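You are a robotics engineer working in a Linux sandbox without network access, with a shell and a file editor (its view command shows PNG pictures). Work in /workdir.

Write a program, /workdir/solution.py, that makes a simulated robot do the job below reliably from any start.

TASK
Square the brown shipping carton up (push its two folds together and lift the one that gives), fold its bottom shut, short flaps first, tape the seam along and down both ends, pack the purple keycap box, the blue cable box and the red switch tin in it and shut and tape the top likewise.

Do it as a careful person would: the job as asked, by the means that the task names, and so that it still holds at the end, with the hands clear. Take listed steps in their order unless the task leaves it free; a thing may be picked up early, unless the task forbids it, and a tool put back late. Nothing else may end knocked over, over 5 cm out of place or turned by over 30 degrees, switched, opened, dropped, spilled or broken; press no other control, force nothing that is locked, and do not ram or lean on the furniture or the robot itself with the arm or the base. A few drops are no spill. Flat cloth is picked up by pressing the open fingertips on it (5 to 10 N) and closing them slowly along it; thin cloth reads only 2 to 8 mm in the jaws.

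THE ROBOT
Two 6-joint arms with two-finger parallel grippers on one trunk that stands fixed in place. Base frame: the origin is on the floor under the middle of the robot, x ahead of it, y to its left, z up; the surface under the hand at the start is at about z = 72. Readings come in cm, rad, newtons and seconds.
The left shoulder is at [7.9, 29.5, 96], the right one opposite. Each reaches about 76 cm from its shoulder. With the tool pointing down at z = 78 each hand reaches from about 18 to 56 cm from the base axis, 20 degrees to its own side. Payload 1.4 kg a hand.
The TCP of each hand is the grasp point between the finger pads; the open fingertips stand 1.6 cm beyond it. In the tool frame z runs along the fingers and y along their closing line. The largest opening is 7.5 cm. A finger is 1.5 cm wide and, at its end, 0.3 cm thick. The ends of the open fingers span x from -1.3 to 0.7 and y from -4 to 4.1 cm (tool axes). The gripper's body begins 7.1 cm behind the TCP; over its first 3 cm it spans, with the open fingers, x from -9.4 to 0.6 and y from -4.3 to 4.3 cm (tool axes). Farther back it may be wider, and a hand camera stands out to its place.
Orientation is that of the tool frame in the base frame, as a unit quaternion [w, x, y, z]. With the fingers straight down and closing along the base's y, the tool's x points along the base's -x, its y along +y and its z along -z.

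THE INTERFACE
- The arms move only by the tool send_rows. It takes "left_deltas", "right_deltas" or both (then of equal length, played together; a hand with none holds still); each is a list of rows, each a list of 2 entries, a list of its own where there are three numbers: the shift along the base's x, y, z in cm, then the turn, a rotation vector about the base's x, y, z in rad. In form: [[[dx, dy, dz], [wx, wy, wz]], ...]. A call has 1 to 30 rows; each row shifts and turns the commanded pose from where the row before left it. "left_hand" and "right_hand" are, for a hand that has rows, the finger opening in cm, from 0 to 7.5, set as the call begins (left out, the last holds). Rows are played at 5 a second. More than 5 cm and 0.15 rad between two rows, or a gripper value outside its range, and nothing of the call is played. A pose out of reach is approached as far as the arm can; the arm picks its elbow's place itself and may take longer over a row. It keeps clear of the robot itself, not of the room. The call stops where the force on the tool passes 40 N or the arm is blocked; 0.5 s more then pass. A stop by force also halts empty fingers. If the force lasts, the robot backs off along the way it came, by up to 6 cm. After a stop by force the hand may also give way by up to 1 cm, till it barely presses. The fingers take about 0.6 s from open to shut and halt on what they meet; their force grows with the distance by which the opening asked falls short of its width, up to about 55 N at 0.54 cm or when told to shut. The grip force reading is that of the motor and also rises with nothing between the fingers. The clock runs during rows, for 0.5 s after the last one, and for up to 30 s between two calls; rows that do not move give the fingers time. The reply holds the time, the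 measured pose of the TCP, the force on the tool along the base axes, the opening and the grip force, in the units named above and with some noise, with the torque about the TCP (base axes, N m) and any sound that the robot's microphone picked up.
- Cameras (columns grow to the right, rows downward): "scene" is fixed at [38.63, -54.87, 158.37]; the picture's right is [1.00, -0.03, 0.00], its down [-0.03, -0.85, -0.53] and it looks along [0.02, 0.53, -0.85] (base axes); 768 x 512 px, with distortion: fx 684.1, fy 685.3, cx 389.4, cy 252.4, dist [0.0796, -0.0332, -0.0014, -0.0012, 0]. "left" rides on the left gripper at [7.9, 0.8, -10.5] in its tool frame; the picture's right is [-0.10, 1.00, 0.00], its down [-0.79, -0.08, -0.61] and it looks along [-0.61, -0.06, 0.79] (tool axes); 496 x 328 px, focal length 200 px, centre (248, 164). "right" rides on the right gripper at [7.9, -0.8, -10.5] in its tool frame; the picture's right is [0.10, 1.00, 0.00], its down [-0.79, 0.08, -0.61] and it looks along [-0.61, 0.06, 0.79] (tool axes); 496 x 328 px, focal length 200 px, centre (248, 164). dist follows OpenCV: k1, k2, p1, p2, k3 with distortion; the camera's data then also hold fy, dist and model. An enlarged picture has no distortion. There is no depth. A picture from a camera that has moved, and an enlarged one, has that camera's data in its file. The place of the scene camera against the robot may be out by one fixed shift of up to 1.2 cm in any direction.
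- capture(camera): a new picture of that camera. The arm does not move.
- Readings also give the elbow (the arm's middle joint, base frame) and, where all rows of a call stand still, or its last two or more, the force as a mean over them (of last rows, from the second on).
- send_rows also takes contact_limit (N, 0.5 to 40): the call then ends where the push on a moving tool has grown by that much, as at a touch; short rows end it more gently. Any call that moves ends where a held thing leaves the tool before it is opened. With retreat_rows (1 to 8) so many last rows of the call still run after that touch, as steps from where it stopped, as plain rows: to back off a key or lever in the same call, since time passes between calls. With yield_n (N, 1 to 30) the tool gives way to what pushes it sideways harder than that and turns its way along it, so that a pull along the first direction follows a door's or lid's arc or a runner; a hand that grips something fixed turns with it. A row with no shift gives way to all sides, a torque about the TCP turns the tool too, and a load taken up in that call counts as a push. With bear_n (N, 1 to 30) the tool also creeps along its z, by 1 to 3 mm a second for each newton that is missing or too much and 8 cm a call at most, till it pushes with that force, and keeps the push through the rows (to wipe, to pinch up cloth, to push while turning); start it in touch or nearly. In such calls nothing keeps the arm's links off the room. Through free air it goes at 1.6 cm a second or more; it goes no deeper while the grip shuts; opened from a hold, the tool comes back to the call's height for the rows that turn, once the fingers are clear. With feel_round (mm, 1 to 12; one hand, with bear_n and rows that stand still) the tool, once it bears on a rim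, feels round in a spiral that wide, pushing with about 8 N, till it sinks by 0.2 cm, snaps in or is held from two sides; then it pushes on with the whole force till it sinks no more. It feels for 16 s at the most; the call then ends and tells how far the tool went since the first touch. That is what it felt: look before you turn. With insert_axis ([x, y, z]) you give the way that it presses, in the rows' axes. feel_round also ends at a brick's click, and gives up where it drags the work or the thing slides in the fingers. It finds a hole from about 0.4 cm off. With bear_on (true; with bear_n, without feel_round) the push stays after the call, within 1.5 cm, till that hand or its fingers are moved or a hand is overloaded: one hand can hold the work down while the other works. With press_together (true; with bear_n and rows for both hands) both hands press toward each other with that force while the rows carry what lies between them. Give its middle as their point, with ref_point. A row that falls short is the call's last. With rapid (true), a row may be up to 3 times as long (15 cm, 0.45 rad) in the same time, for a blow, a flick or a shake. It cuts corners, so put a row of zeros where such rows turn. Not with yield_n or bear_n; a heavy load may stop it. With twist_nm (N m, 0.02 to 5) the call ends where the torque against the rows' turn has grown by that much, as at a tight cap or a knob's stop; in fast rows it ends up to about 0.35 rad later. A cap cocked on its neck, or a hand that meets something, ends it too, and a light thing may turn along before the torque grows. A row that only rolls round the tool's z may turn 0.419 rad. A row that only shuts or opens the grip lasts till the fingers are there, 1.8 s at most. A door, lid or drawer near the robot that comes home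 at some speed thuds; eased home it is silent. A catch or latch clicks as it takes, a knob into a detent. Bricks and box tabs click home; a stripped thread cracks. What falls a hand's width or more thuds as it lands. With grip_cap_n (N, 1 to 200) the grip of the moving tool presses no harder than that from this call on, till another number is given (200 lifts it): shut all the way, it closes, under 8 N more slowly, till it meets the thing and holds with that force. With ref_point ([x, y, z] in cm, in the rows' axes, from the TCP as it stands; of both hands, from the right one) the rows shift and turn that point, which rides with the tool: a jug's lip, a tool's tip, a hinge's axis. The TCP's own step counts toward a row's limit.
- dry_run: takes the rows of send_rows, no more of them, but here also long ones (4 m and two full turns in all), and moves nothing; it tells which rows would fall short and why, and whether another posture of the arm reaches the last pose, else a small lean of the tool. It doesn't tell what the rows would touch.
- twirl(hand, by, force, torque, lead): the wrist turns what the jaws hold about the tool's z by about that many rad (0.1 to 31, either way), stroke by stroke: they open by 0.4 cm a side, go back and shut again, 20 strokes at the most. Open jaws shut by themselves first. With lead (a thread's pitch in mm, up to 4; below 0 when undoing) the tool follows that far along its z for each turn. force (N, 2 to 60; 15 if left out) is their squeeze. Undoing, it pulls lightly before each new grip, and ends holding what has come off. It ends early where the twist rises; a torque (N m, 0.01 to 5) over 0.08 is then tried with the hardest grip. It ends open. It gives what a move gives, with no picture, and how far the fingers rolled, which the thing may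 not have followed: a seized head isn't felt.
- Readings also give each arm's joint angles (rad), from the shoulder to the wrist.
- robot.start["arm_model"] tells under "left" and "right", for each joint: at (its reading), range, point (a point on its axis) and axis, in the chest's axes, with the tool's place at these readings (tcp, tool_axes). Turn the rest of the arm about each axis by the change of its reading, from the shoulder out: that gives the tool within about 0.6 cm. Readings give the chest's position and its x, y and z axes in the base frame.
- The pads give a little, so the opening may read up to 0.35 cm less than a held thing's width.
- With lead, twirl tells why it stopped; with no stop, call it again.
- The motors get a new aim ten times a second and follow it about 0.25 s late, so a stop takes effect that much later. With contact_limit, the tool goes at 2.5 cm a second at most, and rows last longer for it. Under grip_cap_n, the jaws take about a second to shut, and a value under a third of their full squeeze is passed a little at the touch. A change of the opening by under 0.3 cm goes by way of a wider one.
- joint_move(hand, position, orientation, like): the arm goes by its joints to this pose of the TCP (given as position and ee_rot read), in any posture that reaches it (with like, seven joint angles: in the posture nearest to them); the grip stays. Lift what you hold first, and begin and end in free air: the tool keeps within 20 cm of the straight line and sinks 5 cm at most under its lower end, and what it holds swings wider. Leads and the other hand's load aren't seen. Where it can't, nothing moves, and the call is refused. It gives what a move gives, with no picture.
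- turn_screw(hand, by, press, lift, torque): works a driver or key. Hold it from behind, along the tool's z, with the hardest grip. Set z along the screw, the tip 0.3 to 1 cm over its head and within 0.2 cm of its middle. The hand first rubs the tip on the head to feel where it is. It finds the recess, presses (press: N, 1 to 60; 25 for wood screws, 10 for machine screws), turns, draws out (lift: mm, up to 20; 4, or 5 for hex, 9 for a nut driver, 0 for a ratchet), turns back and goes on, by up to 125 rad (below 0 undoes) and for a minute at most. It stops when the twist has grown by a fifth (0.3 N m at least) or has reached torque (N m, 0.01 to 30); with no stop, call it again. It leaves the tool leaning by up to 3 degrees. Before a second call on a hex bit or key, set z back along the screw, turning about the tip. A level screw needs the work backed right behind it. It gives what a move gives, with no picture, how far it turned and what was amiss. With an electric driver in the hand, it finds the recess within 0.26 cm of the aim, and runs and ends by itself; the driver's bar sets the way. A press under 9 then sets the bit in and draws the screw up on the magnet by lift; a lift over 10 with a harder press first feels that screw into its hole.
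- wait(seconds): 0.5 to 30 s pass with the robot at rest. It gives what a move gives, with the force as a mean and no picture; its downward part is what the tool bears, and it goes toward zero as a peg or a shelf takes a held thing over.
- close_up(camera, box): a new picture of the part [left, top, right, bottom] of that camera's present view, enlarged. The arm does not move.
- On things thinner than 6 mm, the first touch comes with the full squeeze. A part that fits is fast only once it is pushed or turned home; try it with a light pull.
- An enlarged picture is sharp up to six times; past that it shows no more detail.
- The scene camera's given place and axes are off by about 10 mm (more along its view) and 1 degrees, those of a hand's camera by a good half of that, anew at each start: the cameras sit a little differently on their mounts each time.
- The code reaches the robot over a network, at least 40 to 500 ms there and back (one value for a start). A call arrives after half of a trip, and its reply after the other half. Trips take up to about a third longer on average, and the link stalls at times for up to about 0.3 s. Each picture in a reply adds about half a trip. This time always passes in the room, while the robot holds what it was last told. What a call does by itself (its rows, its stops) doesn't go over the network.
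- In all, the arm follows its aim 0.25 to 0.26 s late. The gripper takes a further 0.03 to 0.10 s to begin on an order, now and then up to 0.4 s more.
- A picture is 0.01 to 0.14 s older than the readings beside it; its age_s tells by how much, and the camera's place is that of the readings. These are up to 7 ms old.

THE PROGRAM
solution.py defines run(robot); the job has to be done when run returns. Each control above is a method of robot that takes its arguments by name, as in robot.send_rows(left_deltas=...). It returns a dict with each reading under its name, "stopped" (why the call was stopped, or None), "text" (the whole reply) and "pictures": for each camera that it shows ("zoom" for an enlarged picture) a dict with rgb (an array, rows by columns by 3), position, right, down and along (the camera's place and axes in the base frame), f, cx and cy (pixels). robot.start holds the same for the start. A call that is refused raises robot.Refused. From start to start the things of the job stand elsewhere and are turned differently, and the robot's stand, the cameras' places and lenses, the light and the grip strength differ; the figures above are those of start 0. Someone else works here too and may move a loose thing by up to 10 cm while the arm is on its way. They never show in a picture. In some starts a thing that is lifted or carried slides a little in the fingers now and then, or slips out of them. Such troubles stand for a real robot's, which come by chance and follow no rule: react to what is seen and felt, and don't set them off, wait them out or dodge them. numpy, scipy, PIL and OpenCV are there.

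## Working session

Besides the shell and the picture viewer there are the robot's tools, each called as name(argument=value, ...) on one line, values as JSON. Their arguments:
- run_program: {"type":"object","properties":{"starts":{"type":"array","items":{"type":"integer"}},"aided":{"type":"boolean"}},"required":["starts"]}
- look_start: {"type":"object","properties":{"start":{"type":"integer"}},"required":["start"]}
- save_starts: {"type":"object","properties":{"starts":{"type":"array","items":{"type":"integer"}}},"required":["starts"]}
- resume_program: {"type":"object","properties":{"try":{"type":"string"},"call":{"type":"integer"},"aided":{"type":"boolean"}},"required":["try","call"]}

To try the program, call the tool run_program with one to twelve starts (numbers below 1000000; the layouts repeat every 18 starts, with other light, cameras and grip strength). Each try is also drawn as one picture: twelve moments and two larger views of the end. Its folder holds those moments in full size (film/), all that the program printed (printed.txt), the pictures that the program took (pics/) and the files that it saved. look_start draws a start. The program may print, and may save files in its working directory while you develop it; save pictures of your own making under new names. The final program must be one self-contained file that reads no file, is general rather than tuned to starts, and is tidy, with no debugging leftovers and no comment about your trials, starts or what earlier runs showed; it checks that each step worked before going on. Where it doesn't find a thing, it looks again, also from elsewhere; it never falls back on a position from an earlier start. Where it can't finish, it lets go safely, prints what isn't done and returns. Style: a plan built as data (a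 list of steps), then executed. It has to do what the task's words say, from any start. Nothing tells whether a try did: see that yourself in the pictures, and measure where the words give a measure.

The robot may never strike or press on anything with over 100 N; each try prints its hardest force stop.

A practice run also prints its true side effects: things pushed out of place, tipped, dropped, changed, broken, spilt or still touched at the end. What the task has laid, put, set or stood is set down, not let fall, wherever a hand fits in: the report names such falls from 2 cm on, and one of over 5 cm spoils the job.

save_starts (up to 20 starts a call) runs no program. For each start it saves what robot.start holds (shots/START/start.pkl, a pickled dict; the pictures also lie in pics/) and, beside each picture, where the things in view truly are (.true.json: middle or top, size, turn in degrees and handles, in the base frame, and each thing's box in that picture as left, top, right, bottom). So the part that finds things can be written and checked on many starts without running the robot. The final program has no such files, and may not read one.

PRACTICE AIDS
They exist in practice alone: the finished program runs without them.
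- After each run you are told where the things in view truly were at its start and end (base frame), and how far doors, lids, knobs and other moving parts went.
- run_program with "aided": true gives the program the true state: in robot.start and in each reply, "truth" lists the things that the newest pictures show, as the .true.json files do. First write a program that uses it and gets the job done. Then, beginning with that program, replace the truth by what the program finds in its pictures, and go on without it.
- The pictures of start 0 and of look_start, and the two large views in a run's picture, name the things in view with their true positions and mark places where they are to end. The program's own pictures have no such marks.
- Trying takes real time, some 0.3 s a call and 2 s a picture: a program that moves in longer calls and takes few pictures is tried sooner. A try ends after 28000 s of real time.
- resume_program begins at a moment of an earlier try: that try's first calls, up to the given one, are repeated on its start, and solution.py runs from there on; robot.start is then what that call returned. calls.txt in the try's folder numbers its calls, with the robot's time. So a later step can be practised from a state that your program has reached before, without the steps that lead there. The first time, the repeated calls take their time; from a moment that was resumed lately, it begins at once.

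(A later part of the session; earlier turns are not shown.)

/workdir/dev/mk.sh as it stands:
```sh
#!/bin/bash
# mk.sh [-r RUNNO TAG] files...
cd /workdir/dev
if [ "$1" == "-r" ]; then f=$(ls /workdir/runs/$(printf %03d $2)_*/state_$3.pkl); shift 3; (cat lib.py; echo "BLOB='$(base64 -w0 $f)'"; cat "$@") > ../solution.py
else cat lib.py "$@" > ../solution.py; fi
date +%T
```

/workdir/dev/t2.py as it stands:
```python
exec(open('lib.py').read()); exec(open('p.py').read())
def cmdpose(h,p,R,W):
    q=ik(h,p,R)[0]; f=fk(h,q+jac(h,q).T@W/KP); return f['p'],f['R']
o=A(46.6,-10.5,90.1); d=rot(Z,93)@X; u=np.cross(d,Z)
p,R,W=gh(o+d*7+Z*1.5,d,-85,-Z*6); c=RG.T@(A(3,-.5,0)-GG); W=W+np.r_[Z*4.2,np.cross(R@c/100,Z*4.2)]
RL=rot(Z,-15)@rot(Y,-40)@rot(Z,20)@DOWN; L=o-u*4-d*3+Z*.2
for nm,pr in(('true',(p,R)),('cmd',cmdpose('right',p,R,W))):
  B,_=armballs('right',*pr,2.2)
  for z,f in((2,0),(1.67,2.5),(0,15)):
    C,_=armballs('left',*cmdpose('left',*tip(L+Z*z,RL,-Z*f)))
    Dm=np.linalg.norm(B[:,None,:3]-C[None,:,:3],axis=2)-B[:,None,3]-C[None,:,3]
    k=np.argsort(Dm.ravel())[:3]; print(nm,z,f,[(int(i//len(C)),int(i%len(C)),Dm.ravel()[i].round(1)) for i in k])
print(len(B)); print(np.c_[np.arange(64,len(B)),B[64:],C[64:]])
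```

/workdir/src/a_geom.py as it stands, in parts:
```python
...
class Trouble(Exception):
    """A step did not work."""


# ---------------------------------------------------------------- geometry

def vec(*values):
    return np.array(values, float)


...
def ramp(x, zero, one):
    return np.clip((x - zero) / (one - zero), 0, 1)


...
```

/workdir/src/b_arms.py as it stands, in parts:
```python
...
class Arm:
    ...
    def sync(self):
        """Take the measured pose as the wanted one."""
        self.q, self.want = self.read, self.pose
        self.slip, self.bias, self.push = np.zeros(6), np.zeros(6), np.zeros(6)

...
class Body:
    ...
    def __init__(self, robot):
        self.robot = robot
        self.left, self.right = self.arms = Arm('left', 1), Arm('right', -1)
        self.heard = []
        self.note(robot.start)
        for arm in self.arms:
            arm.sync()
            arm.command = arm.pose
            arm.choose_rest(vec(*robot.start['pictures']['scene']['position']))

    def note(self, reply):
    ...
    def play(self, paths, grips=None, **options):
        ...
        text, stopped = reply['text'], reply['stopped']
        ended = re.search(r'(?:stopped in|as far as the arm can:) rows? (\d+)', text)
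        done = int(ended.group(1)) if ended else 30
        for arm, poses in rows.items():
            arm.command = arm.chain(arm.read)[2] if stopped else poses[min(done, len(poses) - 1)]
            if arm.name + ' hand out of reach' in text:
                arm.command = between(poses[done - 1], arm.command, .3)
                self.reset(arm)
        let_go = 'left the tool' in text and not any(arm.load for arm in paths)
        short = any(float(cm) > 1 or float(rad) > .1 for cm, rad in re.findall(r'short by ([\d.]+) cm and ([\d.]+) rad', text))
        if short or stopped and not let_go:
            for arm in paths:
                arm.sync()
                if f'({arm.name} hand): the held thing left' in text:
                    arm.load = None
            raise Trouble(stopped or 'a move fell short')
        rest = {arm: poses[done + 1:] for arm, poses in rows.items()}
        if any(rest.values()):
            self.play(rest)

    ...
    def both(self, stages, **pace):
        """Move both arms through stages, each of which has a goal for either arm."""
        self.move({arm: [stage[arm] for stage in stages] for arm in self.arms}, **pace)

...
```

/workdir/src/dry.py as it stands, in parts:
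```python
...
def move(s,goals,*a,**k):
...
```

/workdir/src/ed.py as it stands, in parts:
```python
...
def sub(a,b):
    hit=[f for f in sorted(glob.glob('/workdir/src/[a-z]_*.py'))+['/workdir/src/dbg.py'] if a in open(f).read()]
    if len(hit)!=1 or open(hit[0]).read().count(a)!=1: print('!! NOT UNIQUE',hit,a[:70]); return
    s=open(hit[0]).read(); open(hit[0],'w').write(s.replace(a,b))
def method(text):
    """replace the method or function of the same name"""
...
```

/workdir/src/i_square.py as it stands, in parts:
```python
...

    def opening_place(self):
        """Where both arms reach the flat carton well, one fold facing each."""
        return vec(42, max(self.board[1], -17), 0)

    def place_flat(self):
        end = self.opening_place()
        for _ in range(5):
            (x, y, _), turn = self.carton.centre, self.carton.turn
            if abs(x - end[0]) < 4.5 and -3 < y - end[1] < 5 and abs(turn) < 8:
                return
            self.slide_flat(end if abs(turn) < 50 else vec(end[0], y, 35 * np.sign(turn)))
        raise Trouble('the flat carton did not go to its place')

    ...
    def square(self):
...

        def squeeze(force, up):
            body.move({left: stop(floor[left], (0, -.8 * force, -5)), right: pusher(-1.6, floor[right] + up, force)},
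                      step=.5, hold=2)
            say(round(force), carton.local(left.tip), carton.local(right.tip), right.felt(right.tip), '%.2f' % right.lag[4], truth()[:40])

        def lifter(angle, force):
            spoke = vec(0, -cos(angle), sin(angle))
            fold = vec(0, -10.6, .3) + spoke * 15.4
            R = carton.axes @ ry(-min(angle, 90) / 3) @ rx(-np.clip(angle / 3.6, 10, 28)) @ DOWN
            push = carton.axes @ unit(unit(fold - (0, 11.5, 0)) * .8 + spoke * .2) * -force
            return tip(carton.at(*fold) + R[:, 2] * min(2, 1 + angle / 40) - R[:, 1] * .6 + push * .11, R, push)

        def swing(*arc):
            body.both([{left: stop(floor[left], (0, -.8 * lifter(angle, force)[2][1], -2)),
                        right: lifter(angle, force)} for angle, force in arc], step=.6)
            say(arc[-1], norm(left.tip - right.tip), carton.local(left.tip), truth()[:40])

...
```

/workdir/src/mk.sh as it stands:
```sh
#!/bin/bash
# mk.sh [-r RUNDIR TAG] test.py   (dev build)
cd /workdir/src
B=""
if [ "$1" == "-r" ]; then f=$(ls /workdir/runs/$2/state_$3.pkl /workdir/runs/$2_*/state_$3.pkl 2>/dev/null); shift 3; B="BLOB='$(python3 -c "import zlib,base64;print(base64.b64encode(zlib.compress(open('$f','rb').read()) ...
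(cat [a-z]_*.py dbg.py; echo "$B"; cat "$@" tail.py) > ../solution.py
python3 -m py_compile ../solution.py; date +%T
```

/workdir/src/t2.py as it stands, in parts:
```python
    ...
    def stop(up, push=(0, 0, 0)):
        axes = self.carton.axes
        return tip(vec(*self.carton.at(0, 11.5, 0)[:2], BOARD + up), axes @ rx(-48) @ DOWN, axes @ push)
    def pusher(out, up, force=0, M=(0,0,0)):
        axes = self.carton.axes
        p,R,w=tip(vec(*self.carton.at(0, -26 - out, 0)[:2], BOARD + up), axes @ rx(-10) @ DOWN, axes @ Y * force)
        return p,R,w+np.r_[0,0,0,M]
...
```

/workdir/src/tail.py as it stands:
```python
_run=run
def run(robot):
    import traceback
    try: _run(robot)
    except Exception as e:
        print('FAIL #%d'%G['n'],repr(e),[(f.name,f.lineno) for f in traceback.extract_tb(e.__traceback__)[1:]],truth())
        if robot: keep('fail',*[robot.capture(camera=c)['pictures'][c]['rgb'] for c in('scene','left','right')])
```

```bash
cd /workdir/src; cat ed.py; cat > /tmp/e.py <<'E'
from ed import *
sub('''    """A step did not work."""
''','''    """A step did not work."""


class Blocked(Trouble):
    """The robot ended a move because an arm did not follow."""
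''')
sub("raise Trouble(stopped or 'a move fell short')","raise (Blocked if 'blocked' in text else Trouble)(stopped or 'a move fell short')")
sub('''        def squeeze(force, up):
            body.move({left: stop(floor[left], (0, -.8 * force, -5)), right: pusher(-1.6, floor[right] + up, force)},
                      step=.5, hold=2)
''','''        def strain(stages, **pace):
            """Push hard; if the robot takes that for a block, push again a little less hard."""
            for most in 32, 25, 22, 20:
                with suppress(Blocked):
                    return body.both(stages(most), **pace)
            raise Trouble('the folds did not give')

        def squeeze(force, up):
            strain(lambda most: [{left: stop(floor[left], (0, -.8 * min(force, most), -5)),
                                  right: pusher(-1.6, floor[right] + up, min(force, most))}], step=.5, hold=2)
''')
sub('''        def swing(*arc):
            body.both([{left: stop(floor[left], (0, -.8 * lifter(angle, force)[2][1], -2)),
                        right: lifter(angle, force)} for angle, force in arc], step=.6)
''','''        def pair(goal):
            return {left: stop(floor[left], (0, -.8 * goal[2][1], -2)), right: goal}

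        def swing(*arc):
            strain(lambda most: [pair(lifter(angle, min(force, most))) for angle, force in arc], step=.6)
''')
E
PYTHONPATH=.:$PYTHONPATH python3 /tmp/e.py; echo "def run(robot): steps(robot,4,4); print(open('log.txt').read()[300:])" > t2.py; ./mk.sh -r 066_start51 3 t2.py
```

```text
import glob,sys
def sub(a,b):
    hit=[f for f in sorted(glob.glob('/workdir/src/[a-z]_*.py'))+['/workdir/src/dbg.py'] if a in open(f).read()]
    if len(hit)!=1 or open(hit[0]).read().count(a)!=1: print('!! NOT UNIQUE',hit,a[:70]); return
    s=open(hit[0]).read(); open(hit[0],'w').write(s.replace(a,b))
def method(text):
    """replace the method or function of the same name"""
    import re
    text=text.strip('\n'); m=re.match(r'( *)def (\w+)\(',text); ind,name=m.groups()
    pat=re.compile(r'^%sdef %s\(.*?(?=\n+ {0,%d}\S|\n*\Z)'%(ind,name,len(ind)),re.S|re.M)
    hit=[f for f in sorted(glob.glob('/workdir/src/[a-z]_*.py')) if pat.search(open(f).read())]
    if len(hit)!=1 or len(pat.findall(open(hit[0]).read()))!=1: print('!! NOT UNIQUE',hit,name); return
    s=open(hit[0]).read(); open(hit[0],'w').write(pat.sub(lambda _:text,s))
09:14:42
```

resume_program(try="runs/066_start51", call=151, aided=true)

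```text
start 51: the program ran to its end; ended at 398 s after 27 calls; force stops 0; side effects: none; picture: runs/069_start51/film.png
truly, at the start (base frame, cm): purple keycap box middle [24.3, 26.3, 74.4], turned -11.0 degrees; brown shipping carton inside top [40.0, 2.7, 80.7], turned -97.0 degrees; blue cable box middle [23.3, 9.6, 74.7], turned -172.0 degrees; red switch tin middle [43.3, 25.2, 75.0], turned -83.0 degrees; brown shipping carton back bottom flap middle [33.7, -11.6, 74.0], turned to 0.0 degrees (shut 90.0, open 0.0); brown shipping carton right bottom flap middle [33.7, -14.7, 73.3], turned to -0.0 degrees (shut 90.0, open 0.0); packing board middle [37.0, -5.0, 72.4], turned -89.0 degrees; brown shipping carton front bottom flap middle [35.6, 3.3, 73.1], turned to 0.0 degrees (shut 90.0, open 0.0); brown shipping carton left bottom flap middle [36.4, 6.2, 73.7], turned to 0.0 degrees (shut 90.0, open 0.0); brown shipping carton back wall middle [42.3, -12.7, 74.0], turned to 178.0 degrees (shut 90.0, open 0.0); brown shipping carton right wall middle [41.9, -15.7, 73.3], turned to 2.0 degrees (shut 90.0, open 0.0); brown shipping carton left wall middle [44.6, 5.1, 73.7], turned to 2.0 degrees (shut 90.0, open 0.0); brown shipping carton back top flap middle [50.8, -13.8, 74.0], turned to 0.0 degrees (shut 90.0, open 0.0); brown shipping carton right top flap middle [50.1, -16.8, 73.3], turned to -0.0 degrees (shut 90.0, open 0.0); brown shipping carton front top flap middle [52.8, 1.0, 73.1], turned to 0.0 degrees (shut 90.0, open 0.0); brown shipping carton left top flap middle [52.8, 4.1, 73.7], turned to 0.0 degrees (shut 90.0, open 0.0)
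truly, at the end (base frame, cm): brown shipping carton middle [43.6, 3.4, 73.1], turned -96.0 degrees; purple keycap box middle [52.0, 41.6, 73.5], turned -89.0 degrees; red switch tin middle [42.1, 37.0, 74.1], turned -84.0 degrees; brown shipping carton right wall middle [42.6, -6.9, 80.8], turned to 92.6 degrees (shut 90.0, open 0.0); brown shipping carton left wall middle [44.7, 14.4, 80.8], turned to 92.6 degrees (shut 90.0, open 0.0); brown shipping carton right top flap middle [50.8, -7.7, 80.7], turned to -0.0 degrees (shut 90.0, open 0.0); brown shipping carton right bottom flap middle [34.4, -6.1, 80.7], turned to -0.0 degrees (shut 90.0, open 0.0); brown shipping carton left bottom flap middle [36.5, 15.2, 80.8], turned to 0.0 degrees (shut 90.0, open 0.0); brown shipping carton left top flap middle [52.9, 13.5, 80.8], turned to 0.0 degrees (shut 90.0, open 0.0); brown shipping carton back wall middle [43.7, 4.1, 88.4], turned to 87.4 degrees (shut 90.0, open 0.0); brown shipping carton back top flap middle [52.3, 3.2, 88.4], turned to 0.0 degrees (shut 90.0, open 0.0); brown shipping carton back bottom flap middle [35.1, 4.9, 88.4], turned to 0.0 degrees (shut 90.0, open 0.0); packing board middle [37.0, -5.0, 72.4], turned -89.0 degrees; brown shipping carton front bottom flap middle [35.0, 4.2, 73.1], turned to 0.1 degrees (shut 90.0, open 0.0); red tape gun middle [38.6, -39.9, 75.8], turned 45.0 degrees; carton leaflet middle [77.1, -8.1, 85.3], turned -102.0 degrees
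truly, parts that move: brown shipping carton back bottom flap turns from 90 (shut) to 0 (open) degrees: 0 at the start, 0 to 0 on the way, 0 at the end; brown shipping carton right bottom flap turns from 90 (shut) to 0 (open) degrees: -0 at the start, -0 to -0 on the way, -0 at the end; brown shipping carton front bottom flap turns from 90 (shut) to 0 (open) degrees: 0 at the start, 0 to 0.1 on the way, 0.1 at the end; brown shipping carton left bottom flap turns from 90 (shut) to 0 (open) degrees: 0 at the start, 0 to 0 on the way, 0 at the end; brown shipping carton back wall turns from 90 (shut) to 0 (open) degrees: 178 at the start, 45 to 178 on the way, 87.4 at the end; brown shipping carton right wall turns from 90 (shut) to 0 (open) degrees: 2 at the start, 2 to 135 on the way, 92.6 at the end; brown shipping carton left wall turns from 90 (shut) to 0 (open) degrees: 2 at the start, 2 to 135 on the way, 92.6 at the end; brown shipping carton back top flap turns from 90 (shut) to 0 (open) degrees: 0 at the start, 0 to 0 on the way, 0 at the end
4:178 clock None T [43.7  3.8 80.8] -6 t0 w87 b 0 0 0 0 t 0 0 0 0?
. ] [1.6 9.8 1.5] 0.13 T [43.3 -4.  73.5] -8 t0 w178 b 0 0 0 0 
#165 18 [ 0.7 11.4 -0.2] [  0.8 -23.6   0.8] [ 2.6 17.2  5.3] 0.26 T [43.5 -3.9 73.8] -8 t1 w177 b 0 0 0 0 
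#166 24 [ 0.8 11.2 -0.2] [  0.9 -23.4   0.9] [ 3.2 22.5  4.4] 0.36 T [43.5 -3.8 73.9] -8 t0 w175 b 0 0 0 0 
  [167] stopped in row 5 (right hand): the arm was blocked; the commanded pose is now the measured one
#168 31 [ 0.4 11.2 -0.1] [  0.7 -23.2   1.1] [ 1.8 22.4 -2.9] 0.37 T [43.3 -3.6 74.1] -7 t0 w173 b 0 0 0 0 
#169 (65, 7) 31.235284514566164 [ 0.2 11.8 -0. ] T [43.4 -0.1 79.7] -8 t0 w121 b 0 0 0 0 
#170 (105, 3) 22.229011927837103 [-0.2 11.  -0.1] T [44.   5.  80.6] -6 t1 w71 b 0 0 0 0 t
#173 T [44.2  8.7 78.5] -6 t0 w45 b 0 0 0 0 t 0 0 0 0
#178 see [43.4  3.5 80.8] -5 w87 [-0.  0. -0.  0.] 0.86 243 T [43.7  3.8 80.8] -6 t0 w87 b 0 0 0 0 t 0 0 0 0?
#178 SAVED 4 0s
```

```bash
cd /workdir/src; cat > /tmp/e.py <<'E'
from ed import *
method('''
    def opening_place(self):
        """The x, y and turn at which both arms reach the flat carton well, one fold facing each."""
        y = max(self.board[1], -17)
        return vec(42, y, 6 * ramp(y, -13, -5))
''')
sub("and abs(turn) < 8:","and abs(turn - end[2]) < 8:")
sub("""        let_go = 'left the tool' in text and not any(arm.load for arm in paths)
""","""        emptied = [arm for arm in self.arms if f'({arm.name} hand): the held thing left' in text]
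        let_go = emptied and not any(arm.load for arm in emptied)
""")
sub("""                arm.sync()
                if f'({arm.name} hand): the held thing left' in text:
                    arm.load = None
""","""                arm.sync()
            for arm in emptied:
                arm.load = None
""")
E
PYTHONPATH=.:$PYTHONPATH python3 /tmp/e.py; cat g_items.py l_pack.py m_plan.py
```

```text
    # ---- picking and placing the things to pack

    def surroundings(self, item):
        """What a hand must not touch while it handles an item."""
        return self.obstacles(BOARD - 1.5, item)

    def fits(self, arm, pose, boxes, gap, spare=0):
        """Whether the hand can be at a pose, and come to it from above."""
        return all(arm.margin(at) > .02 + spare / 8 and self.body.room(arm, arm.joints(at), boxes, gap) > .4 + spare / 2
                   for at in (pose, (pose[0] + Z * 3, pose[1])))

    @staticmethod
    def holding(item, grasp):
        """The hand's pose for a grasp: its turn, its leans along and across the item, its offset and its depth."""
        turn, along, across, offset, depth = grasp
        axes = rz(item.turn * (not item.round) + turn)
        return tip(item.centre + axes @ (-offset, 0, item.size[2] / 2 - depth), axes @ rx(across) @ ry(along) @ DOWN)[:2]

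    def packing_grasps(self, item):
        """Shallow grasps near one end with the camera raised, with which the hand fits into the carton."""
        return [(turn, 4, 0, max(item.size[0] / 2 - 2.6, 0), 1.7) for turn in range(0, 360, 30 if item.round else 180)]

    def any_grasps(self, item):
        return sorted(((turn, along, across, 0, 2.2) for turn in range(0, 360, 30 if item.round else 180)
                       for along in range(-40, 31, 10) for across in (0, -8, 8, -16, 16, -24, 24, -32, 32)),
                      key=lambda grasp: abs(grasp[1]) + 6 * abs(grasp[2]))

    def usable(self, item, grasps, spare=0):
        boxes = self.surroundings(item)
        return (grasp for grasp in grasps if self.fits(self.left, self.holding(item, grasp), boxes, 7.5, spare))

    def pick(self, item, grasps):
        """Take an item with the left hand and lift it a little. Gives the grasp that was used."""
        arm, body = self.left, self.body

        def hovers():
            nonlocal grasp
            grasp = next(self.usable(item, grasps, .5), None) or next(self.usable(item, grasps), None)
            if grasp is None:
                raise Trouble(f'no way to take the {item.name}')
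            p, R = self.holding(item, grasp)
            return {arm: (p - R[:, 2] * back, R)}
        grasp = None
        for back in 7, 3.8:
            self.approach(lambda: self.find(item), hovers, 7.5)
        p, R = self.holding(item, grasp)
        body.move({arm: (p - R[:, 2] * 2.8, R)})
        body.settle(arm)
        body.move({arm: (p, R)}, step=.5)
        body.shut(arm, 24)
        self.check_grip(arm, item.size[1], item.name)
        ball = item.size[2] / 2
        spots = np.mgrid[-1:2, -1:2:2, 0:1].reshape(3, -1).T * (vec(*item.size) / 2 - ball) @ rz(item.turn).T + item.centre
        arm.load = 1., (item.centre - p) @ R, np.c_[(spots - p) @ R, np.full(6, ball)]
        self.taken_from = p, R
        body.move({arm: (p - R[:, 2] * 6, R)}, step=1.5)
        self.check_grip(arm, item.size[1], item.name)
        return grasp

    def put_down(self, p, R):
        """Set down what the left hand holds, with the hand at this pose."""
        arm, body = self.left, self.body
        body.travel(arm, (p + Z * 6, R), self.obstacles(BOARD + 3.5))
        body.move({arm: (p + Z * 1.5, R)}, step=1.5)
        body.move({arm: (p, R, -Z * 2)}, step=.4)
        arm.load = None
        body.grip(arm, 7.5)
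        body.move({arm: (p - R[:, 2] * 8, R)})

    def check_grip(self, arm, width, name, give=.7):
        if not -give < arm.gap - width < 1.2:
            raise Trouble(f'the {name} is not in the hand')

    def shelf_places(self, item):
        """Level, bare places clear of the work where an item can wait and be taken for packing, nearest first."""
        others = stack([box for other in self.items.values() if other is not item for box in other.boxes()])
        options = sorted(np.mgrid[26:53:2, 20:46:1.5, 0:360:90].reshape(3, -1).T,
                         key=lambda place: norm(place[:2] - (item.x, item.y)) / 3 - abs(place[0] - SHELF[0]))
        nearest = self.board[0] - 21, self.opening_place()[1] + 36
        for x, y, turn in options:
            points = np.mgrid[-1:1.1:.25, -1:1.1:.5, 0:1].reshape(3, -1).T * item.size / 2 @ rz(turn).T + (x, y, BOARD)
            inside = self.inside_board(points)
            cells = np.rint(((points - (x, y, 0)) * 1.3 + (x, y, 0) - SHELF)[:, :2] * 3).astype(int) + len(self.bare) // 2
            level, on_board = inside.max() < -1, np.median(inside) > 1.8
            cluttered = (self.bare[tuple(cells.T)] < .05) & (inside < -2)
            if (level or on_board) and (points.min(0)[:2] > nearest).all() and cluttered.mean() < .05 \
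                    and box_gap(np.c_[points + Z, np.zeros(len(points))], others) > 3.5:
                yield dict(x=x, y=y, turn=turn, lean=vec(-.9 * level, 0, 0))

    def ready(self, item, spare=0):
        """Whether an item lies clear of the work and can be taken for packing."""
        edge = min(centre[1] - np.abs(axes[1]) @ half for centre, axes, half in item.boxes())
        return edge > self.opening_place()[1] + 34 and any(self.usable(item, self.packing_grasps(item), spare))

    def set_aside(self, item):
        """Move an item to where it is out of the way and can be taken for packing."""
        arm = self.left
        turn, along, across, offset, depth = self.pick(item, self.any_grasps(item))
        boxes, before, load = self.surroundings(item), dict(vars(item)), arm.load
        arm.load = None
        for place in self.shelf_places(replace(item)):
            vars(item).update(place)
            p, R = self.holding(item, (turn + place['turn'] * item.round, along, across / 2, offset, depth))
            if self.fits(arm, (p, R), boxes, 7.5) and arm.margin((p, R)) > .1 and self.ready(item, 1):
                break
        else:
            vars(item).update(before)
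            p, R = self.holding(item, (turn, along, across, offset, depth))
        arm.load = load
        self.put_down(p, R)
        self.find(item)

    def make_room(self):
        """Set the things to pack aside, the nearest first."""
        for item in sorted(self.items.values(), key=lambda item: item.x):
            if not self.ready(item):
                self.set_aside(item)
        for item in self.items.values():
            if not self.ready(item):
                raise Trouble(f'the {item.name} could not be set aside')
        self.stand_back()

    # ---- moving the carton between both hands

    def clamp(self, place, height, force, out=0, roll=0):
        """Goals with the open left fingers and the shut right ones on the end walls of a carton at a place."""
        axes, lean = rz(place[2]), np.interp(roll, (0, 60, 90, 120, 180), (35, 0, 0, -30, -38))
        holds = {self.left: axes @ ry(roll) @ rx(lean) @ frame(-Y, -Z), self.right: rz(-15) @ rx(-35) @ frame(Y, Z) @ rz(-135)}
        return {arm: tip(vec(*place[:2], BOARD + height) + axes[:, 1] * arm.sign * (10.9 + out), R, -axes[:, 1] * arm.sign * force)
                for arm, R in holds.items()}

    def close_in(self, height):
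        """Bring both hands lightly against the end walls."""
        body = self.body
        self.approach(self.see_carton, lambda: self.clamp(self.carton.place, height, 0, 3.5), {self.left: 7.5, self.right: 0})
        body.move(self.clamp(self.carton.place, height, 0, 1))
        body.settle(*body.arms)
        body.move(self.clamp(self.carton.place, height, 8), step=.5)

    def slide_carton(self, place):
        """Slide the carton to a place once its short flaps keep it square."""
        height = 11 if self.carton.stance == 'standing' else 5.5
        self.close_in(height)
        self.body.both([self.clamp(at, height, 8) for at in np.linspace(self.carton.place, place, 8)]
                       + [self.clamp(place, height, 0), self.clamp(place, height, 0, 3.5)], step=1.2, turn=4)
        self.carton = replace(self.carton, x=place[0], y=place[1], turn=place[2])
        if self.see_carton() > 3:
            raise Trouble('the carton did not slide to its place')

    def turn_over(self):
        """Clamp the carton between its end walls, lift it, roll it over with the left hand and set it on its bottom."""
        body, left, right = self.body, self.left, self.right

        def through(*stages):
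            body.both([self.clamp(*stage) for stage in stages], step=1.2, turn=5)
            say(stages[-1][1:], truth()[:45], (left.tip - right.tip) @ rz(stages[-1][0][2]), left.felt(left.tip), right.felt(right.tip))
        if self.carton.stance == 'upright':
            return
        turned = Carton(*PACK_AT, 'upright', 90)
        self.slide_carton((43, -8, 0))
        self.close_in(10.8)
        place = self.carton.place
        through((place, 10.8, 14))
        through((place, 15.5, 14))
        for a in range(0, 180, 60):
            through(*[(place, 15.5, 14, 0, roll) for roll in range(a + 15, a + 61, 15)])
            keep('roll', self.eyes.scene(self.carton.centre, 70))
        self.shapes.append(turned)
        through((PACK_AT, 9, 14, 0, 180), (PACK_AT, 6.3, 14, 0, 180))
        through((PACK_AT, 6.3, 0, 0, 180), (PACK_AT, 7, 0, 4, 180))
        self.carton = turned
        self.see_carton(3)

    # ---- packing

    def way_in(self, item, depth):
        """The left hand's poses from above the flaps down to an item's place, each as clear of the card as can be."""
        arm, carton, boxes = self.left, self.carton, stack(self.carton.boxes()[0::3] + self.carton.boxes()[1::3])
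        lowest = max(BOARD + 3.5, BOARD + 1.6 + item.size[2] - depth) - carton.at(0, 0, 0)[2]

        def pose(up, across, pitch):
            low = ramp(up, lowest + 10, lowest + 3)
            return tip(carton.at(across, item.slot * (.5 + low / 2), up),
                       carton.axes @ rx(12 * np.sign(item.slot) * low) @ ry(pitch) @ DOWN)
        way, last = [], vec(-3.5, 4)
        for up in np.linspace(lowest, 12.5, 10):
            last = max(last + np.mgrid[-1:1.1:1 / 3, -9:4:3].reshape(2, -1).T,
                       key=lambda option: min(self.ease(arm, [pose(up, *option)], boxes, 6), 1.6) - norm((option - last) / (30, 150)))
            way.append(pose(up, *last))
        return way[::-1]

    def packed(self, item):
        """Whether the left hand, from above, sees an item's colour through the carton's mouth."""
        picture = self.peer(self.left, self.carton.centre)
        points = np.array([self.carton.at(a, b, item.size[2] - 9.1) for a in np.arange(-7, 7.1, .5) for b in np.arange(-10, 10.1, .5)])
        area = picture.sample(picture.tones[item.tone] * picture.free, picture.project(points)).sum() / 4
        say(item.tone, area); keep('in', picture)
        return area > 5

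    def pack(self, name):
        """See that an item gets into the carton; one that was lost on the way may be there already."""
        item = self.items[name]
        self.have_at(PACK_AT)
        self.go(self.right, self.right.away)
        if not (self.on_its_way is item and self.packed(item)):
            self.put_in(item)
            if not self.packed(item):
                raise Trouble(f'the {name} is not in the carton')
        del self.items[name]

    def put_in(self, item):
        """Take an item and set it down in its place in the carton."""
        arm, body = self.left, self.body
        if not self.ready(item):
            self.set_aside(item)
        depth = self.pick(item, self.packing_grasps(item))[4]
        self.on_its_way = item
        self.approach(self.see_carton, lambda: {arm: self.way_in(item, depth)[0]}, None)
        way = self.way_in(item, depth)
        self.check_grip(arm, item.size[1], item.name)
        body.move({arm: way[0]})
        body.settle(arm)
        body.move({arm: way[:-1]}, step=1.2)
        body.move({arm: way[-1]}, step=.4)
        st(arm, G['T'].get(item.name, {}).get('centre'))
        arm.load = None
        body.grip(arm, item.size[1] + .9)
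        body.move({arm: way[::-1]}, step=2)

    # ---- after a step has failed

    def let_go(self):
        """Take the push off both hands, back them out of the work and lay down what they hold."""
        body = self.body
        with suppress(Trouble):
            body.move({arm: arm.pose for arm in body.arms})
        for arm in body.arms:
            if arm.gap < 1.2:
                arm.load = None
            if self.body.room(arm, arm.q, self.obstacles()) < 2:
                if arm.gap < 3 and not arm.load:
                    body.grip(arm, 4)
                with suppress(Trouble):
                    body.move({arm: self.way_out(arm)}, step=1.5)
        if self.right.load:
            self.put_gun()
        if self.left.load:
            self.put_down(*self.taken_from)
        self.stand_back()

    def take_stock(self):
        """Look which of the shapes that the step may have left the carton in it has."""
        if self.carton is None:
            return
        above = vec(*self.carton.centre[:2], BOARD + 12)
        pictures = [self.eyes.scene(above, 90), self.peer(self.left, above)]
        self.stand_back()
        fits = [self.fit_carton(shape, self.silhouette_search(shape, pictures[0]), pictures, 10, 8)
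                for shape in (self.carton, *self.shapes)]
        seen, fit = max(fits, key=lambda found: found[1].count * found[1].share ** 3)
        if fit.share > .6:
            self.carton = seen

    def way_out(self, arm):
        """Short steps that take a hand ever farther from what is round it."""
        boxes, way = self.obstacles(BOARD), [arm.want]
        shifts = [unit(shift) * 2 for shift in np.mgrid[-1:2, -1:2, 0:2].reshape(3, -1).T if shift.any()]
        for _ in range(5):
            p, R = way[-1]
            way.append(max(((p + shift, R) for shift in [-R[:, 2] * 2, *shifts]),
                           key=lambda pose: min(self.ease(arm, [pose], boxes, None), 3) - (pose[0] - p) @ R[:, 2] / 3))
        return way[1:]


# ---------------------------------------------------------------- the plan

def closing(side):
    return [(f'bend the left short flap of the {side} in', Job.crease, LEFT_END),
            (f'bend the right short flap of the {side} in', Job.crease, RIGHT_END),
            (f'fold the short flaps of the {side} shut', Job.fold_ends),
            (f'fold the far long flap of the {side}', Job.fold_side, FAR_SIDE),
            (f'fold the near long flap of the {side}', Job.fold_side, NEAR_SIDE),
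            (f'tape the {side}', Job.seal)]


PLAN = [('find the flat carton', Job.calibrate),
        ('find the tape gun and the things to pack', Job.survey),
        ('make room on the board', Job.make_room),
        ('lay the tape gun ready', Job.turn_gun),
        ('square the carton up', Job.square),
        ('stand the carton bottom up', Job.stand),
        ('true the corners', Job.carry_by_ends, FOLD_AT),
        *closing('bottom'),
        ('turn the carton over', Job.turn_over),
        *[(f'pack the {item.name}', Job.pack, item.name) for item in ITEMS],
        *closing('top'),
        ('put the tape gun back', Job.return_gun),
        ('take the hands away', Job.stand_back)]


def attempt(job, name, action, *arguments):
    """Do one step, with up to four tries. Tells whether it worked."""
    failures = Trouble, job.body.robot.Refused
    job.shapes = [job.carton] if job.carton else []
    for _ in range(4):
        try:
            action(job, *arguments)
            return True
        except failures as trouble:
            print(f'Could not {name}: {trouble}')
            DEBUG_TROUBLE(job)
        for _ in range(3):
            try:
                job.let_go()
                job.take_stock()
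                break
            except failures as trouble:
                print(f'Could not get clear: {trouble}')
    return False


def run(robot):
    job = Job(robot)
    for done, step in enumerate(PLAN):
        if not attempt(job, *step):
            print('Not done:', '; '.join(name for name, *_ in PLAN[done:]))
            return
    print('The carton is packed and taped.')
```

```bash
cd /workdir/runs; c(){ echo "== $1"; grep -B$3 -A$4 "^#$2 TROUBLE" 066_start$1/log.txt | cut -c1-230; }; c 45 499 4 0; c 50 428 5 9; c 61 319 3 0; c 64 422 5 3; grep -h "left the tool" 06[26]_start*/log.txt | grep '^  \[' | cut -c1-170 | sed 's/\[[0-9]*\]//; s/row [0-9]*//' | sort | uniq -c
```

```text
== 45
#495 STEP 17 bend the left short flap of the top in
#497 see [39.5 -1.2 77.8] -3 w90 [ 1.  1. -1. -3.] 0.94 309 T [39.  -1.4 77.9] -4 t90 w90 b 89 90 89 90 t 0 0 0 0
  [498] left hand out of reach, approached as far as the arm can: row 1 (row 1: joint 4 at its end (1 is at the shoulder); short by 1.1 cm and 0.017 rad)
Could not bend the left short flap of the top in: a move fell short
#499 TROUBLE #499 a move fell short [('crease', 1601), ('have_at', 1590), ('slide_carton', 1830)] T [39.  -1.4 77.9] -4 t90 w90 b 89 90 89 90 t 0 0 0 0
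== 50
#418 SAVED 13 19s
#418 STEP 14 pack the purple keycap box
#421 see [38.7 -1.2 77.7] -2 w91 [-3. -0. -0.  2.] 0.84 98 T [39.  -0.9 77.9] -3 t90 w90 b 89 90 89 90 t 0 1 0 0?
#425 spot purp [ 53.5  21.9 179.8  -1.    0.3  -0.9] 0.80 107 [56.2, 21.6, 73.5] -179.0
Could not pack the purple keycap box: no way to take the purple keycap box
#428 TROUBLE #428 no way to take the purple keycap box [('pack', 1893), ('put_in', 1903), ('pick', 1231)] T [39.  -0.9 77.9] -3 t90 w90 b 89 90 89 90 t 0 1 0 0
#440 see [39.2 -0.9 77.8] -2 w90 [ 0. -0. -0.  0.] 1.00 337 T? [39.  -0.9 77.9] -3 t90 w90? b 89? 90? 89? 90? t 0? 1? 0? 0?
#440 see [39.2 -0.9 77.8] -2 w90 [ 0. -0. -0.  0.] 1.00 336 T? [39.  -0.9 77.9] -3 t90 w90? b 89? 90? 89? 90? t 0? 1? 0? 0?
#441 see [39.1 -0.9 77.9] -2 w89 [-0.  0. -2.  0.] 0.95 203 T? [39.  -0.9 77.9] -3 t90 w90? b 89? 90? 89? 90? t 0? 1? 0? 0?
#473 see [39.2 -1.  77.8] -3 w89 [ 1.  0. -1.  1.] 0.92 305 T [39.  -0.9 77.9] -3 t90 w90 b 89 90 89 90 t 0 1 0 0
#478 [37.6, -7.0, 76.6] l [35.3 -6.5 78.1] err [-0.2  0.   0.1] [ 0.  0. -0.] felt [0.8 0.9 1.9] gap 5.08
#482 purple 41.062603
#482 SAVED 14 23s
#482 STEP 15 pack the blue cable box
#484 see [39.1 -1.  77.8] -2 w90 [ 0. -0. -1. -1.] 0.94 334 T [39.  -0.9 77.9] -3 t90 w90 b 89 90 89 90 t 0 0 0 0
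== 61
#318 -11.8 -6.3 15 [  0.1 -11.9  -6.9] [-1.  6.  0.]
  [319] stopped in row 3 (left hand): the held thing left the tool; the commanded pose is now the measured one
Could not tape the bottom: stopped in row 3 (left hand): the held thing left the tool; the commanded pose is now the measured one
#319 TROUBLE #319 stopped in row 3 (left hand): the held thing left the tool; the commanded pose is now the  [('seal', 1791), ('tape', 1743), ('roll', 1734)] T [ 42.1 -16.9  85.3] 42 t90 w91 b 87 41 98 47 t 0? -1 0 2
== 64
#409 purple 40.77366
#409 SAVED 14 21s
#409 STEP 15 pack the blue cable box
#411 see [39.  -1.8 77.8] -5 w90 [-0. -0. -0. -3.] 0.94 331 T [39.  -2.3 77.9] -6 t90 w89 b 89 90 89 90 t 0 0 0 0
Could not pack the blue cable box: the blue cable box is not in the hand
#422 TROUBLE #422 the blue cable box is not in the hand [('pack', 1893), ('put_in', 1903), ('pick', 1237)] T [39.  -2.3 77.9] -6 t90 w89 b 89 90 89 90 t 0? 0 0 0
#434 see [39.1 -1.8 77.7] -5 w90 [-3. -0.  0. -2.] 1.00 335 T? [39.  -2.3 77.9] -6 t90 w89? b 89? 90? 89? 90? t 0 0? 0? 0?
#434 see [39.1 -1.8 77.7] -5 w90 [-3. -0.  0. -2.] 0.99 339 T? [39.  -2.3 77.9] -6 t90 w89? b 89? 90? 89? 90? t 0 0? 0? 0?
#435 see [39.  -1.6 78. ] -5 w89 [-2. -0. -1. -2.] 0.95 172 T? [39.  -2.3 77.9] -6 t90 w89? b 89? 90? 89? 90? t 0 0? 0? 0?
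      6    stopped in  (left hand): the held thing left the tool; the commanded pose is now the measured one
      1    stopped in  (right hand): the held thing left the tool; the commanded pose is now the measured one
```

```bash
cd /workdir/src; cat j_flaps.py k_tape.py h_gun.py
```

```text
    # ---- folding the upper flaps

    def panels(self, *without):
        """The board and the carton but for some of its upper flaps."""
        boxes = [box for k, box in enumerate(self.carton.boxes()) if (k - 1) / 3 not in without]
        return stack(boxes + [(vec(60, 0, BOARD - 50), np.eye(3), (100, 200, 50))])

    def ease(self, arm, goals, boxes, gap):
        """How well an arm keeps from its joints' ends and from boxes along a way."""
        margin = min(map(arm.margin, goals))
        if margin < -.15:
            return margin * 10
        return min(margin * 10, *(self.body.room(arm, arm.joints(goal), boxes, gap) for goal in goals))

    def on_flap(self, i, angle, reach, shift, R):
        """Fingertips on a flap at an angle (None: as it stands), so far from its hinge and shifted along that.

        R is the hand's orientation on the upright flap.
        """
        middle, axis, _ = self.carton.hinge(i)
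        fold = spin(axis * (self.carton.flaps[i] if angle is None else angle))
        return tip(middle + fold @ Z * reach + shift, fold @ R)

    def carry_by_ends(self, place):
        """Pinch both upright short flaps, and by them bring the carton to a place and true its corners."""
        body = self.body

        def pinches(carton, up):
            goals = {}
            for arm, i in (self.left, LEFT_END), (self.right, RIGHT_END):
                middle, axis, _ = carton.hinge(i)
                goals[arm] = tip(middle + Z * (4.5 + up), frame(Z, axis * arm.sign) @ ry(-25) @ DOWN)
            return goals
        self.approach(lambda: self.see_carton(corner=4), lambda: pinches(self.carton, 6), 5)
        start, end = self.carton, replace(self.carton, x=place[0], y=place[1], turn=place[2], corner=90)
        body.move(pinches(start, 4))
        body.settle(*body.arms)
        body.move(pinches(start, 0), step=1.5)
        body.move({}, dict.fromkeys(body.arms, 0), hold=4)
        say('ends', self.left.gap, self.right.gap, truth())
        for arm in body.arms:
            self.check_grip(arm, CARD, 'short flap', .2)
        a, b = (vec(carton.x, carton.y, carton.turn, carton.corner) for carton in (start, end))
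        stages = [pinches(replace(start, x=x, y=y, turn=turn, corner=corner), .8) for x, y, turn, corner in np.linspace(a, b, 6)]
        stages.append(pinches(end, 0))
        body.both(stages, step=1, turn=3)
        say('past', truth())
        body.move({}, dict.fromkeys(body.arms, 4), hold=3)
        body.move(pinches(end, 6))
        self.carton = end
        if self.see_carton(corner=4) > 3 or abs(self.carton.corner - 90) > 9:
            raise Trouble('the carton does not stand square in its place')

    def have_at(self, place):
        """See that the carton stands at a place."""
        self.see_carton(5)
        if self.carton.off(place) > 3.5:
            loose = self.carton.stance == 'standing' and self.carton.flaps[ENDS].min() < 20
            (self.carry_by_ends if loose else self.slide_carton)(place)

    def crease(self, i):
        """Pinch a short flap and bend it in, so that it stays leaning."""
        body, arm = self.body, self.right

        def way(pitch, shift, stages):
            across = self.carton.hinge(i)[1] * (1 if i == LEFT_END else -1)
            return [self.on_flap(i, angle, reach, across * shift, frame(Z, across) @ ry(pitch) @ DOWN) for angle, reach in stages]
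        above, pinch, bend = (None, 10), (None, 5), [(angle, 5) for angle in (13, 27, 40, 54)]
        back, off = [(40, 5), (27, 5)], (27, 11)
        self.have_at(FOLD_AT)
        self.go(self.left, self.left.away)
        boxes = self.panels(i)
        style = max(((pitch, shift) for pitch in (0, -10, -20, -30, -38) for shift in (-2, 0, 2)),
                    key=lambda option: self.ease(arm, way(*option, [above, pinch, *bend, off]), boxes, 3.5))
        say('crease', arm.name, style, self.ease(arm, way(*style, [above, pinch, *bend, off]), boxes, 3.5))
        self.approach(lambda: self.see_carton(np.eye(4)[i] * 5), lambda: {arm: way(*style, [above])[0]}, 3.5)
        body.move({arm: way(*style, [above, pinch])}, step=1.5)
        body.shut(arm)
        self.check_grip(arm, CARD, 'short flap', .2)
        body.move({arm: way(*style, bend)}, turn=4.5, hold=15)
        say(truth())
        body.move({arm: way(*style, back)})
        body.grip(arm, 3.5)
        body.move({arm: way(*style, [off])})
        self.carton = self.carton.bent(i, 27)

    def fold_ends(self):
        """Press both short flaps down at once, well past level so that they stay nearly shut."""
        body = self.body

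        def fingers(angle, off=.7, reach=6, force=0):
            carton, goals = self.carton, {}
            for arm, i in (self.left, LEFT_END), (self.right, RIGHT_END):
                middle, axis, inward = carton.hinge(i)
                fold = spin(axis * angle)
                R = carton.axes @ ry(-5) @ rx(-arm.sign * np.interp(angle, (0, 60), (32, 42))) @ rz(-90 * arm.sign) @ DOWN
                goals[arm] = tip(middle + fold @ (Z * reach - inward * (off + .3)), R, fold @ inward * force * ramp(angle, 10, 40))
            return goals

        def sweep(angles, force, step):
            body.both([fingers(angle, force=force) for angle in angles], step=step, hold=2)
        self.approach(lambda: self.see_carton((5, 0, 5, 0)), lambda: fingers(0, 3, 11), 7.5)
        body.move(fingers(0, 1.5))
        body.settle(*body.arms)
        for angles in (10, 20, 30, 40), (50, 60), (75, 90), (105, 118):
            sweep(angles, 5.5, .8)
            say(angles[-1], truth(), *[arm.felt(arm.tip) for arm in body.arms])
        body.call('wait', seconds=10)
        sweep((100, 80, 60), 0, 1.2)
        body.move({arm: arm.by(self.carton.axes @ (0, 8 * arm.sign, 7)) for arm in body.arms})
        self.carton = self.carton.bent(ENDS, 72)
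        self.see_carton((10, 0, 10, 0))
        if self.carton.flaps[ENDS].min() < 50:
            raise Trouble('a short flap did not fold')

    def side_pinch(self, i, angle, depth=3.2):
        """The left hand on the left end of a long flap."""
        along = self.carton.axes[:, 1]
        return self.on_flap(i, angle, 5, along * (10.2 - depth), frame(-Z * cos(79) - along * sin(79), -Z))

    def fold_side(self, i):
        """Pinch a long flap and fold it over the short ones, which the other hand holds down if need be."""
        body, left, right = self.body, self.left, self.right

        def presser(up, force=0):
            return tip(self.carton.at(-.5, 0, up), self.carton.axes @ ry(-30) @ DOWN, -Z * force)
        self.approach(lambda: self.see_carton(np.eye(4)[i] * 5), lambda: {left: self.side_pinch(i, None, -4)}, 3.5)
        body.move({left: self.side_pinch(i, None, -2)})
        body.settle(left)
        body.move({left: self.side_pinch(i, None)}, step=1.5)
        body.shut(left)
        say('pinch', left.gap, truth())
        self.check_grip(left, CARD, 'long flap', .2)
        first = self.carton.flaps[SIDES].max() < 20
        if first:
            self.go(right, presser(12), 7.5)
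            body.move({right: presser(4)})
            body.settle(right)
            body.move({right: presser(-.8, 2)}, step=1)
            say('held', truth())
        body.move({left: [self.side_pinch(i, angle) for angle in (15, 30, 45)]}, turn=4.5)
        say(45, truth())
        if first:
            body.move({right: [right.by(self.carton.axes @ shift) for shift in ((-2, 0, 12), (0, -18, 12))]})
        body.move({left: [self.side_pinch(i, angle) for angle in (60, 78)]}, turn=4.5)
        self.carton = self.carton.bent(ENDS, 86).bent(i, 43)
        self.go(right, right.away)
        body.call('wait', seconds=20)
        say(78, truth())
        body.move({left: [self.side_pinch(i, angle) for angle in (60, 43)]})
        body.grip(left, 2.5)
        body.move({left: self.side_pinch(i, 43, -4)})
        self.see_carton(np.eye(4)[i] * 6)
        if self.carton.flaps[i] < 30:
            raise Trouble('a long flap did not fold')

    # ---- taping

    def taping_place(self):
        """Where the carton's seam can be run along with the gun while the other hand holds it."""
        return 45.2, max(-16, self.gun.y + 27), 45

    def roller_goal(self, across, along, up, nose, push=(0, 0, 0)):
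        """The right hand's goal for the gun's roller at a point of the carton, the nose turned ahead from straight down."""
        axes, roller = self.carton.axes, self.carton.at(across, along, up)
        G = axes @ rx(nose) @ frame(-X, -Z)
        p, force = roller + G @ (Gun.GRIP - Gun.ROLLER), axes @ push
        return p, G @ TAPING_HOLD, np.r_[force, np.cross((roller - p) / 100, force)]

    def roller(self):
        p, R = self.right.pose
        return p + R @ TAPING_HOLD.T @ (Gun.ROLLER - Gun.GRIP)

    def hold_shut(self):
        """Press both long flaps down with the left hand's fingers astride the seam."""
        body, arm = self.body, self.left

        def fingers(up, force=0):
            return tip(self.carton.at(0, 6.5, up), self.carton.axes @ ry(-5) @ rx(-40) @ rz(-90) @ DOWN, -Z * force)
        self.approach(lambda: self.see_carton((0, 4, 0, 4)), lambda: {arm: fingers(9)}, 7.5)
        body.move({arm: fingers(7)})
        body.settle(arm)
        for up, gap, force in (4, 7.5, 3), (2, 7.5, 9), (.8, 7.5, 12), (.3, 4, 10):
            body.move({arm: fingers(up, force)}, {arm: gap}, step=.6)
            say(up, self.carton.local(arm.tip), arm.felt(arm.tip), truth())
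        if self.carton.local(arm.tip)[2] > 1.5:
            raise Trouble('the long flaps did not shut')
        self.carton = self.carton.bent(ENDS + SIDES, 90)

    def take_gun(self):
        self.grasp_gun(TAPING_HOLD)
        self.body.move({self.right: self.right.by(Z * 10)}, step=1.5)
        self.check_grip(self.right, 2.1, Gun.name)

    def tape(self):
        """Run one strip up the right end, along the seam and down the left end, and pull it off the roll."""
        body, left, right, carton = self.body, self.left, self.right, self.carton
        across = 0

        def roll(along, up, nose, push_along=0, push_up=0, gain=.5):
            nonlocal across
            n = len(body.heard)
            body.move({right: self.roller_goal(across, along, up, nose, (0, push_along, push_up))}, step=1.2)
            at = carton.local(self.roller())
            across = np.clip(across - gain * at[0], -1.5, 1.5)
            say('%.1f %.1f %d' % (along, up, nose), at, (right.felt(self.roller()) @ carton.axes).round(), *body.heard[n:])
            return at[1:]
        self.go(right, self.roller_goal(0, -15.5, -6.3, 15))
        roll(-14, -6.3, 15, gain=1)
        wall = roll(-11.8, -6.3, 15, 5.5)[0]
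        for aim in -4.3, -2.3, -.4, .4, 1, 1.5, 2:
            up = roll(wall, aim, 15, 5.5 if aim < 0 else 4)[1]
            if up > -.3:
                break
        roll(wall - .6, up + 1, 15)
        roll(wall - .3, 3.4, 15)
        aim = edge = wall + 1.9
        for _ in range(3):
            along = roll(aim, 3.2, 15)[0]
            if abs(along - edge) < .4:
                break
            aim += (edge - along) * .7
        up = roll(aim - .3, 1.4, 15, 0, -6)[1]
        for along in np.linspace(edge + 2, .5, 4):
            up = roll(along, up, 15, .5, -7)[1]
        say(truth()); keep('mid', self.eyes.scene(carton.centre), self.eyes.hand(left), self.eyes.hand(right))
        R = rz(-90) @ ry(-70) @ rz(40) @ DOWN
        body.move({left: [left.by(carton.axes @ shift) for shift in ((0, 2, 3), (12, 2, 6))]})
        self.go(left, tip(carton.at(10, 2, 4), R), 0)
        body.move({left: tip(carton.at(5.3, 2, 2), R)})
        body.settle(left)
        body.move({left: tip(carton.at(5.3, 2, .5), R, -Z * 12)}, step=1)
        st(left); keep('held', self.eyes.scene(carton.centre), self.eyes.hand(left))
        for along, nose in (3, 0), (5, -25), (7, -52):
            up = roll(along, up, nose, 0, -6)[1]
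        for aim in np.arange(8.8, 14, .8):
            top = up
            along, up = roll(aim, top, nose, 0, -5)
            if up < top - .8:
                break
        for down in 2.8, 3.4, 4:
            roll(13.6, up + .3, nose)
            roll(13.2, top - down, nose)
            wall, up = roll(11.6, top - down, nose, -3.5)
            if up < top - 2.3:
                break
        for down in 4.4, 6, 7.4:
            roll(wall, top - down, nose, -4, -1.5)
        roll(wall + 2, top - 7, nose)
        say(truth()); keep('end', self.eyes.scene(carton.centre), self.eyes.hand(right))
        roll(15, 0, -45)
        roll(14, 7, -20)
        body.move({left: [left.by(Z * 3), left.by(vec(0, 15, 8))]})

    def seal(self):
        """Tape the flaps shut and look whether the strip lies on the seam and on both ends."""
        self.have_at(self.taping_place())
        self.take_gun()
        self.hold_shut()
        self.tape()
        self.put_gun()
        self.stand_back()
        self.see_carton(3)
        if not (self.taped(self.left, (0, 1, .9)) and self.taped(self.right, (-.7, -.7, .7))):
            raise Trouble('the strip does not cover the seam and both ends')

    def taped(self, arm, side):
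        """Whether a hand's camera, looking from a side, sees tape on its half of the seam and down its end."""
        carton = self.carton
        picture = self.look_from(arm, carton.at(0, 10.5 * arm.sign, -3), carton.axes @ unit(side) * 22)
        self.go(arm, arm.away)
        line = [(along, CARD) for along in (1, 3, 5, 7, 9)] + [(10.5, -down) for down in (1.5, 2.5, 3.7)]
        pixels = picture.project(np.array([[carton.at(across, along * arm.sign, up) for across in (0, -5.3, 5.3)] for along, up in line]))
        warm = np.where(picture.sample(picture.free, pixels) > .9, picture.sample(cv2.split(picture.chroma)[0], pixels), np.nan)
        contrast = warm[:, 0] - np.fmin(warm[:, 1], warm[:, 2])
        say('taped', arm.name, contrast * 10); keep('tape', picture)
        return (contrast > .2).sum() > 4 and not (contrast < .2).any()

    # ---- the tape gun

    def gun_grasp(self, gun, hold):
        return gun.centre + rz(gun.turn) @ Gun.GRIP, rz(gun.turn) @ hold

    def grasp_gun(self, hold):
        """Lift the gun a little by its handle, the right hand having this orientation in the gun's axes."""
        arm, body = self.right, self.body

        def hovers():
            p, R = self.gun_grasp(self.gun, hold)
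            return {arm: (p + Z * 8, R)}
        self.approach(lambda: self.find(self.gun), hovers, 6)
        p, R = self.gun_grasp(self.gun, hold)
        body.move({arm: (p + Z * 4, R)}, step=2)
        body.move({arm: (p, R)}, step=1.2)
        body.settle(arm)
        body.shut(arm)
        self.check_grip(arm, 2.1, Gun.name)
        self.gun_hold = hold
        arm.load = 4.2, (vec(-.25, -1.3, 0) - Gun.GRIP) @ hold, carry(Gun.BALLS, -Gun.GRIP @ hold, hold.T)
        body.move({arm: arm.by(Z * 2.5)}, step=1.2)

    def put_gun(self):
        """Lay the gun down where it is meant to lie."""
        body, arm = self.body, self.right
        p, R = self.gun_grasp(self.gun, self.gun_hold)
        if norm(arm.pose[0] - p) > 5:
            self.go(arm, (p + Z * 10, R))
        body.move({arm: (p + Z * 2.5, R)}, step=2)
        body.move({arm: (p, R)}, step=.4)
        arm.load = None
        body.move({arm: (p, R)})
        body.grip(arm, 6)
        body.move({arm: (p + Z * 10, R)})

    def move_gun(self, target):
        """Move and turn the lying gun to another place."""
        arm = self.right

        def way(hold):
            a, b = (vec(gun.x, gun.y, wrap(gun.turn)) for gun in (self.gun, target))
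            return [self.gun_grasp(Gun(*place, vec(2.5, 0, 0)), hold) for place in np.linspace(a, b, 8)]
        hold = max((ry(lean) @ DOWN for lean in (0, -10, -20)), key=lambda hold: min(.15, *map(arm.margin, way(hold))))
        self.grasp_gun(hold)
        self.body.move({arm: way(hold)})
        self.gun = replace(target)
        self.put_gun()
        self.find(self.gun)
        say('gun', self.gun.centre - target.centre, self.gun.turn - target.turn)
        if norm(self.gun.centre - target.centre) > 3 or abs(wrap(self.gun.turn - target.turn)) > 12:
            raise Trouble('the tape gun did not go where it should')

    def turn_gun(self):
        """Lay the gun aside, turned so that the hand can take it with the camera toward its nose."""
        home = self.gun_home = self.gun_home or replace(self.gun)
        options = [Gun(np.clip(home.x, 38, 43), home.y - 5, turn) for turn in range(45, 100, 5)]
        self.move_gun(max(options, key=lambda gun: min(.2, self.right.margin(self.gun_grasp(gun, TAPING_HOLD)))))

    def return_gun(self):
        self.move_gun(self.gun_home)
```

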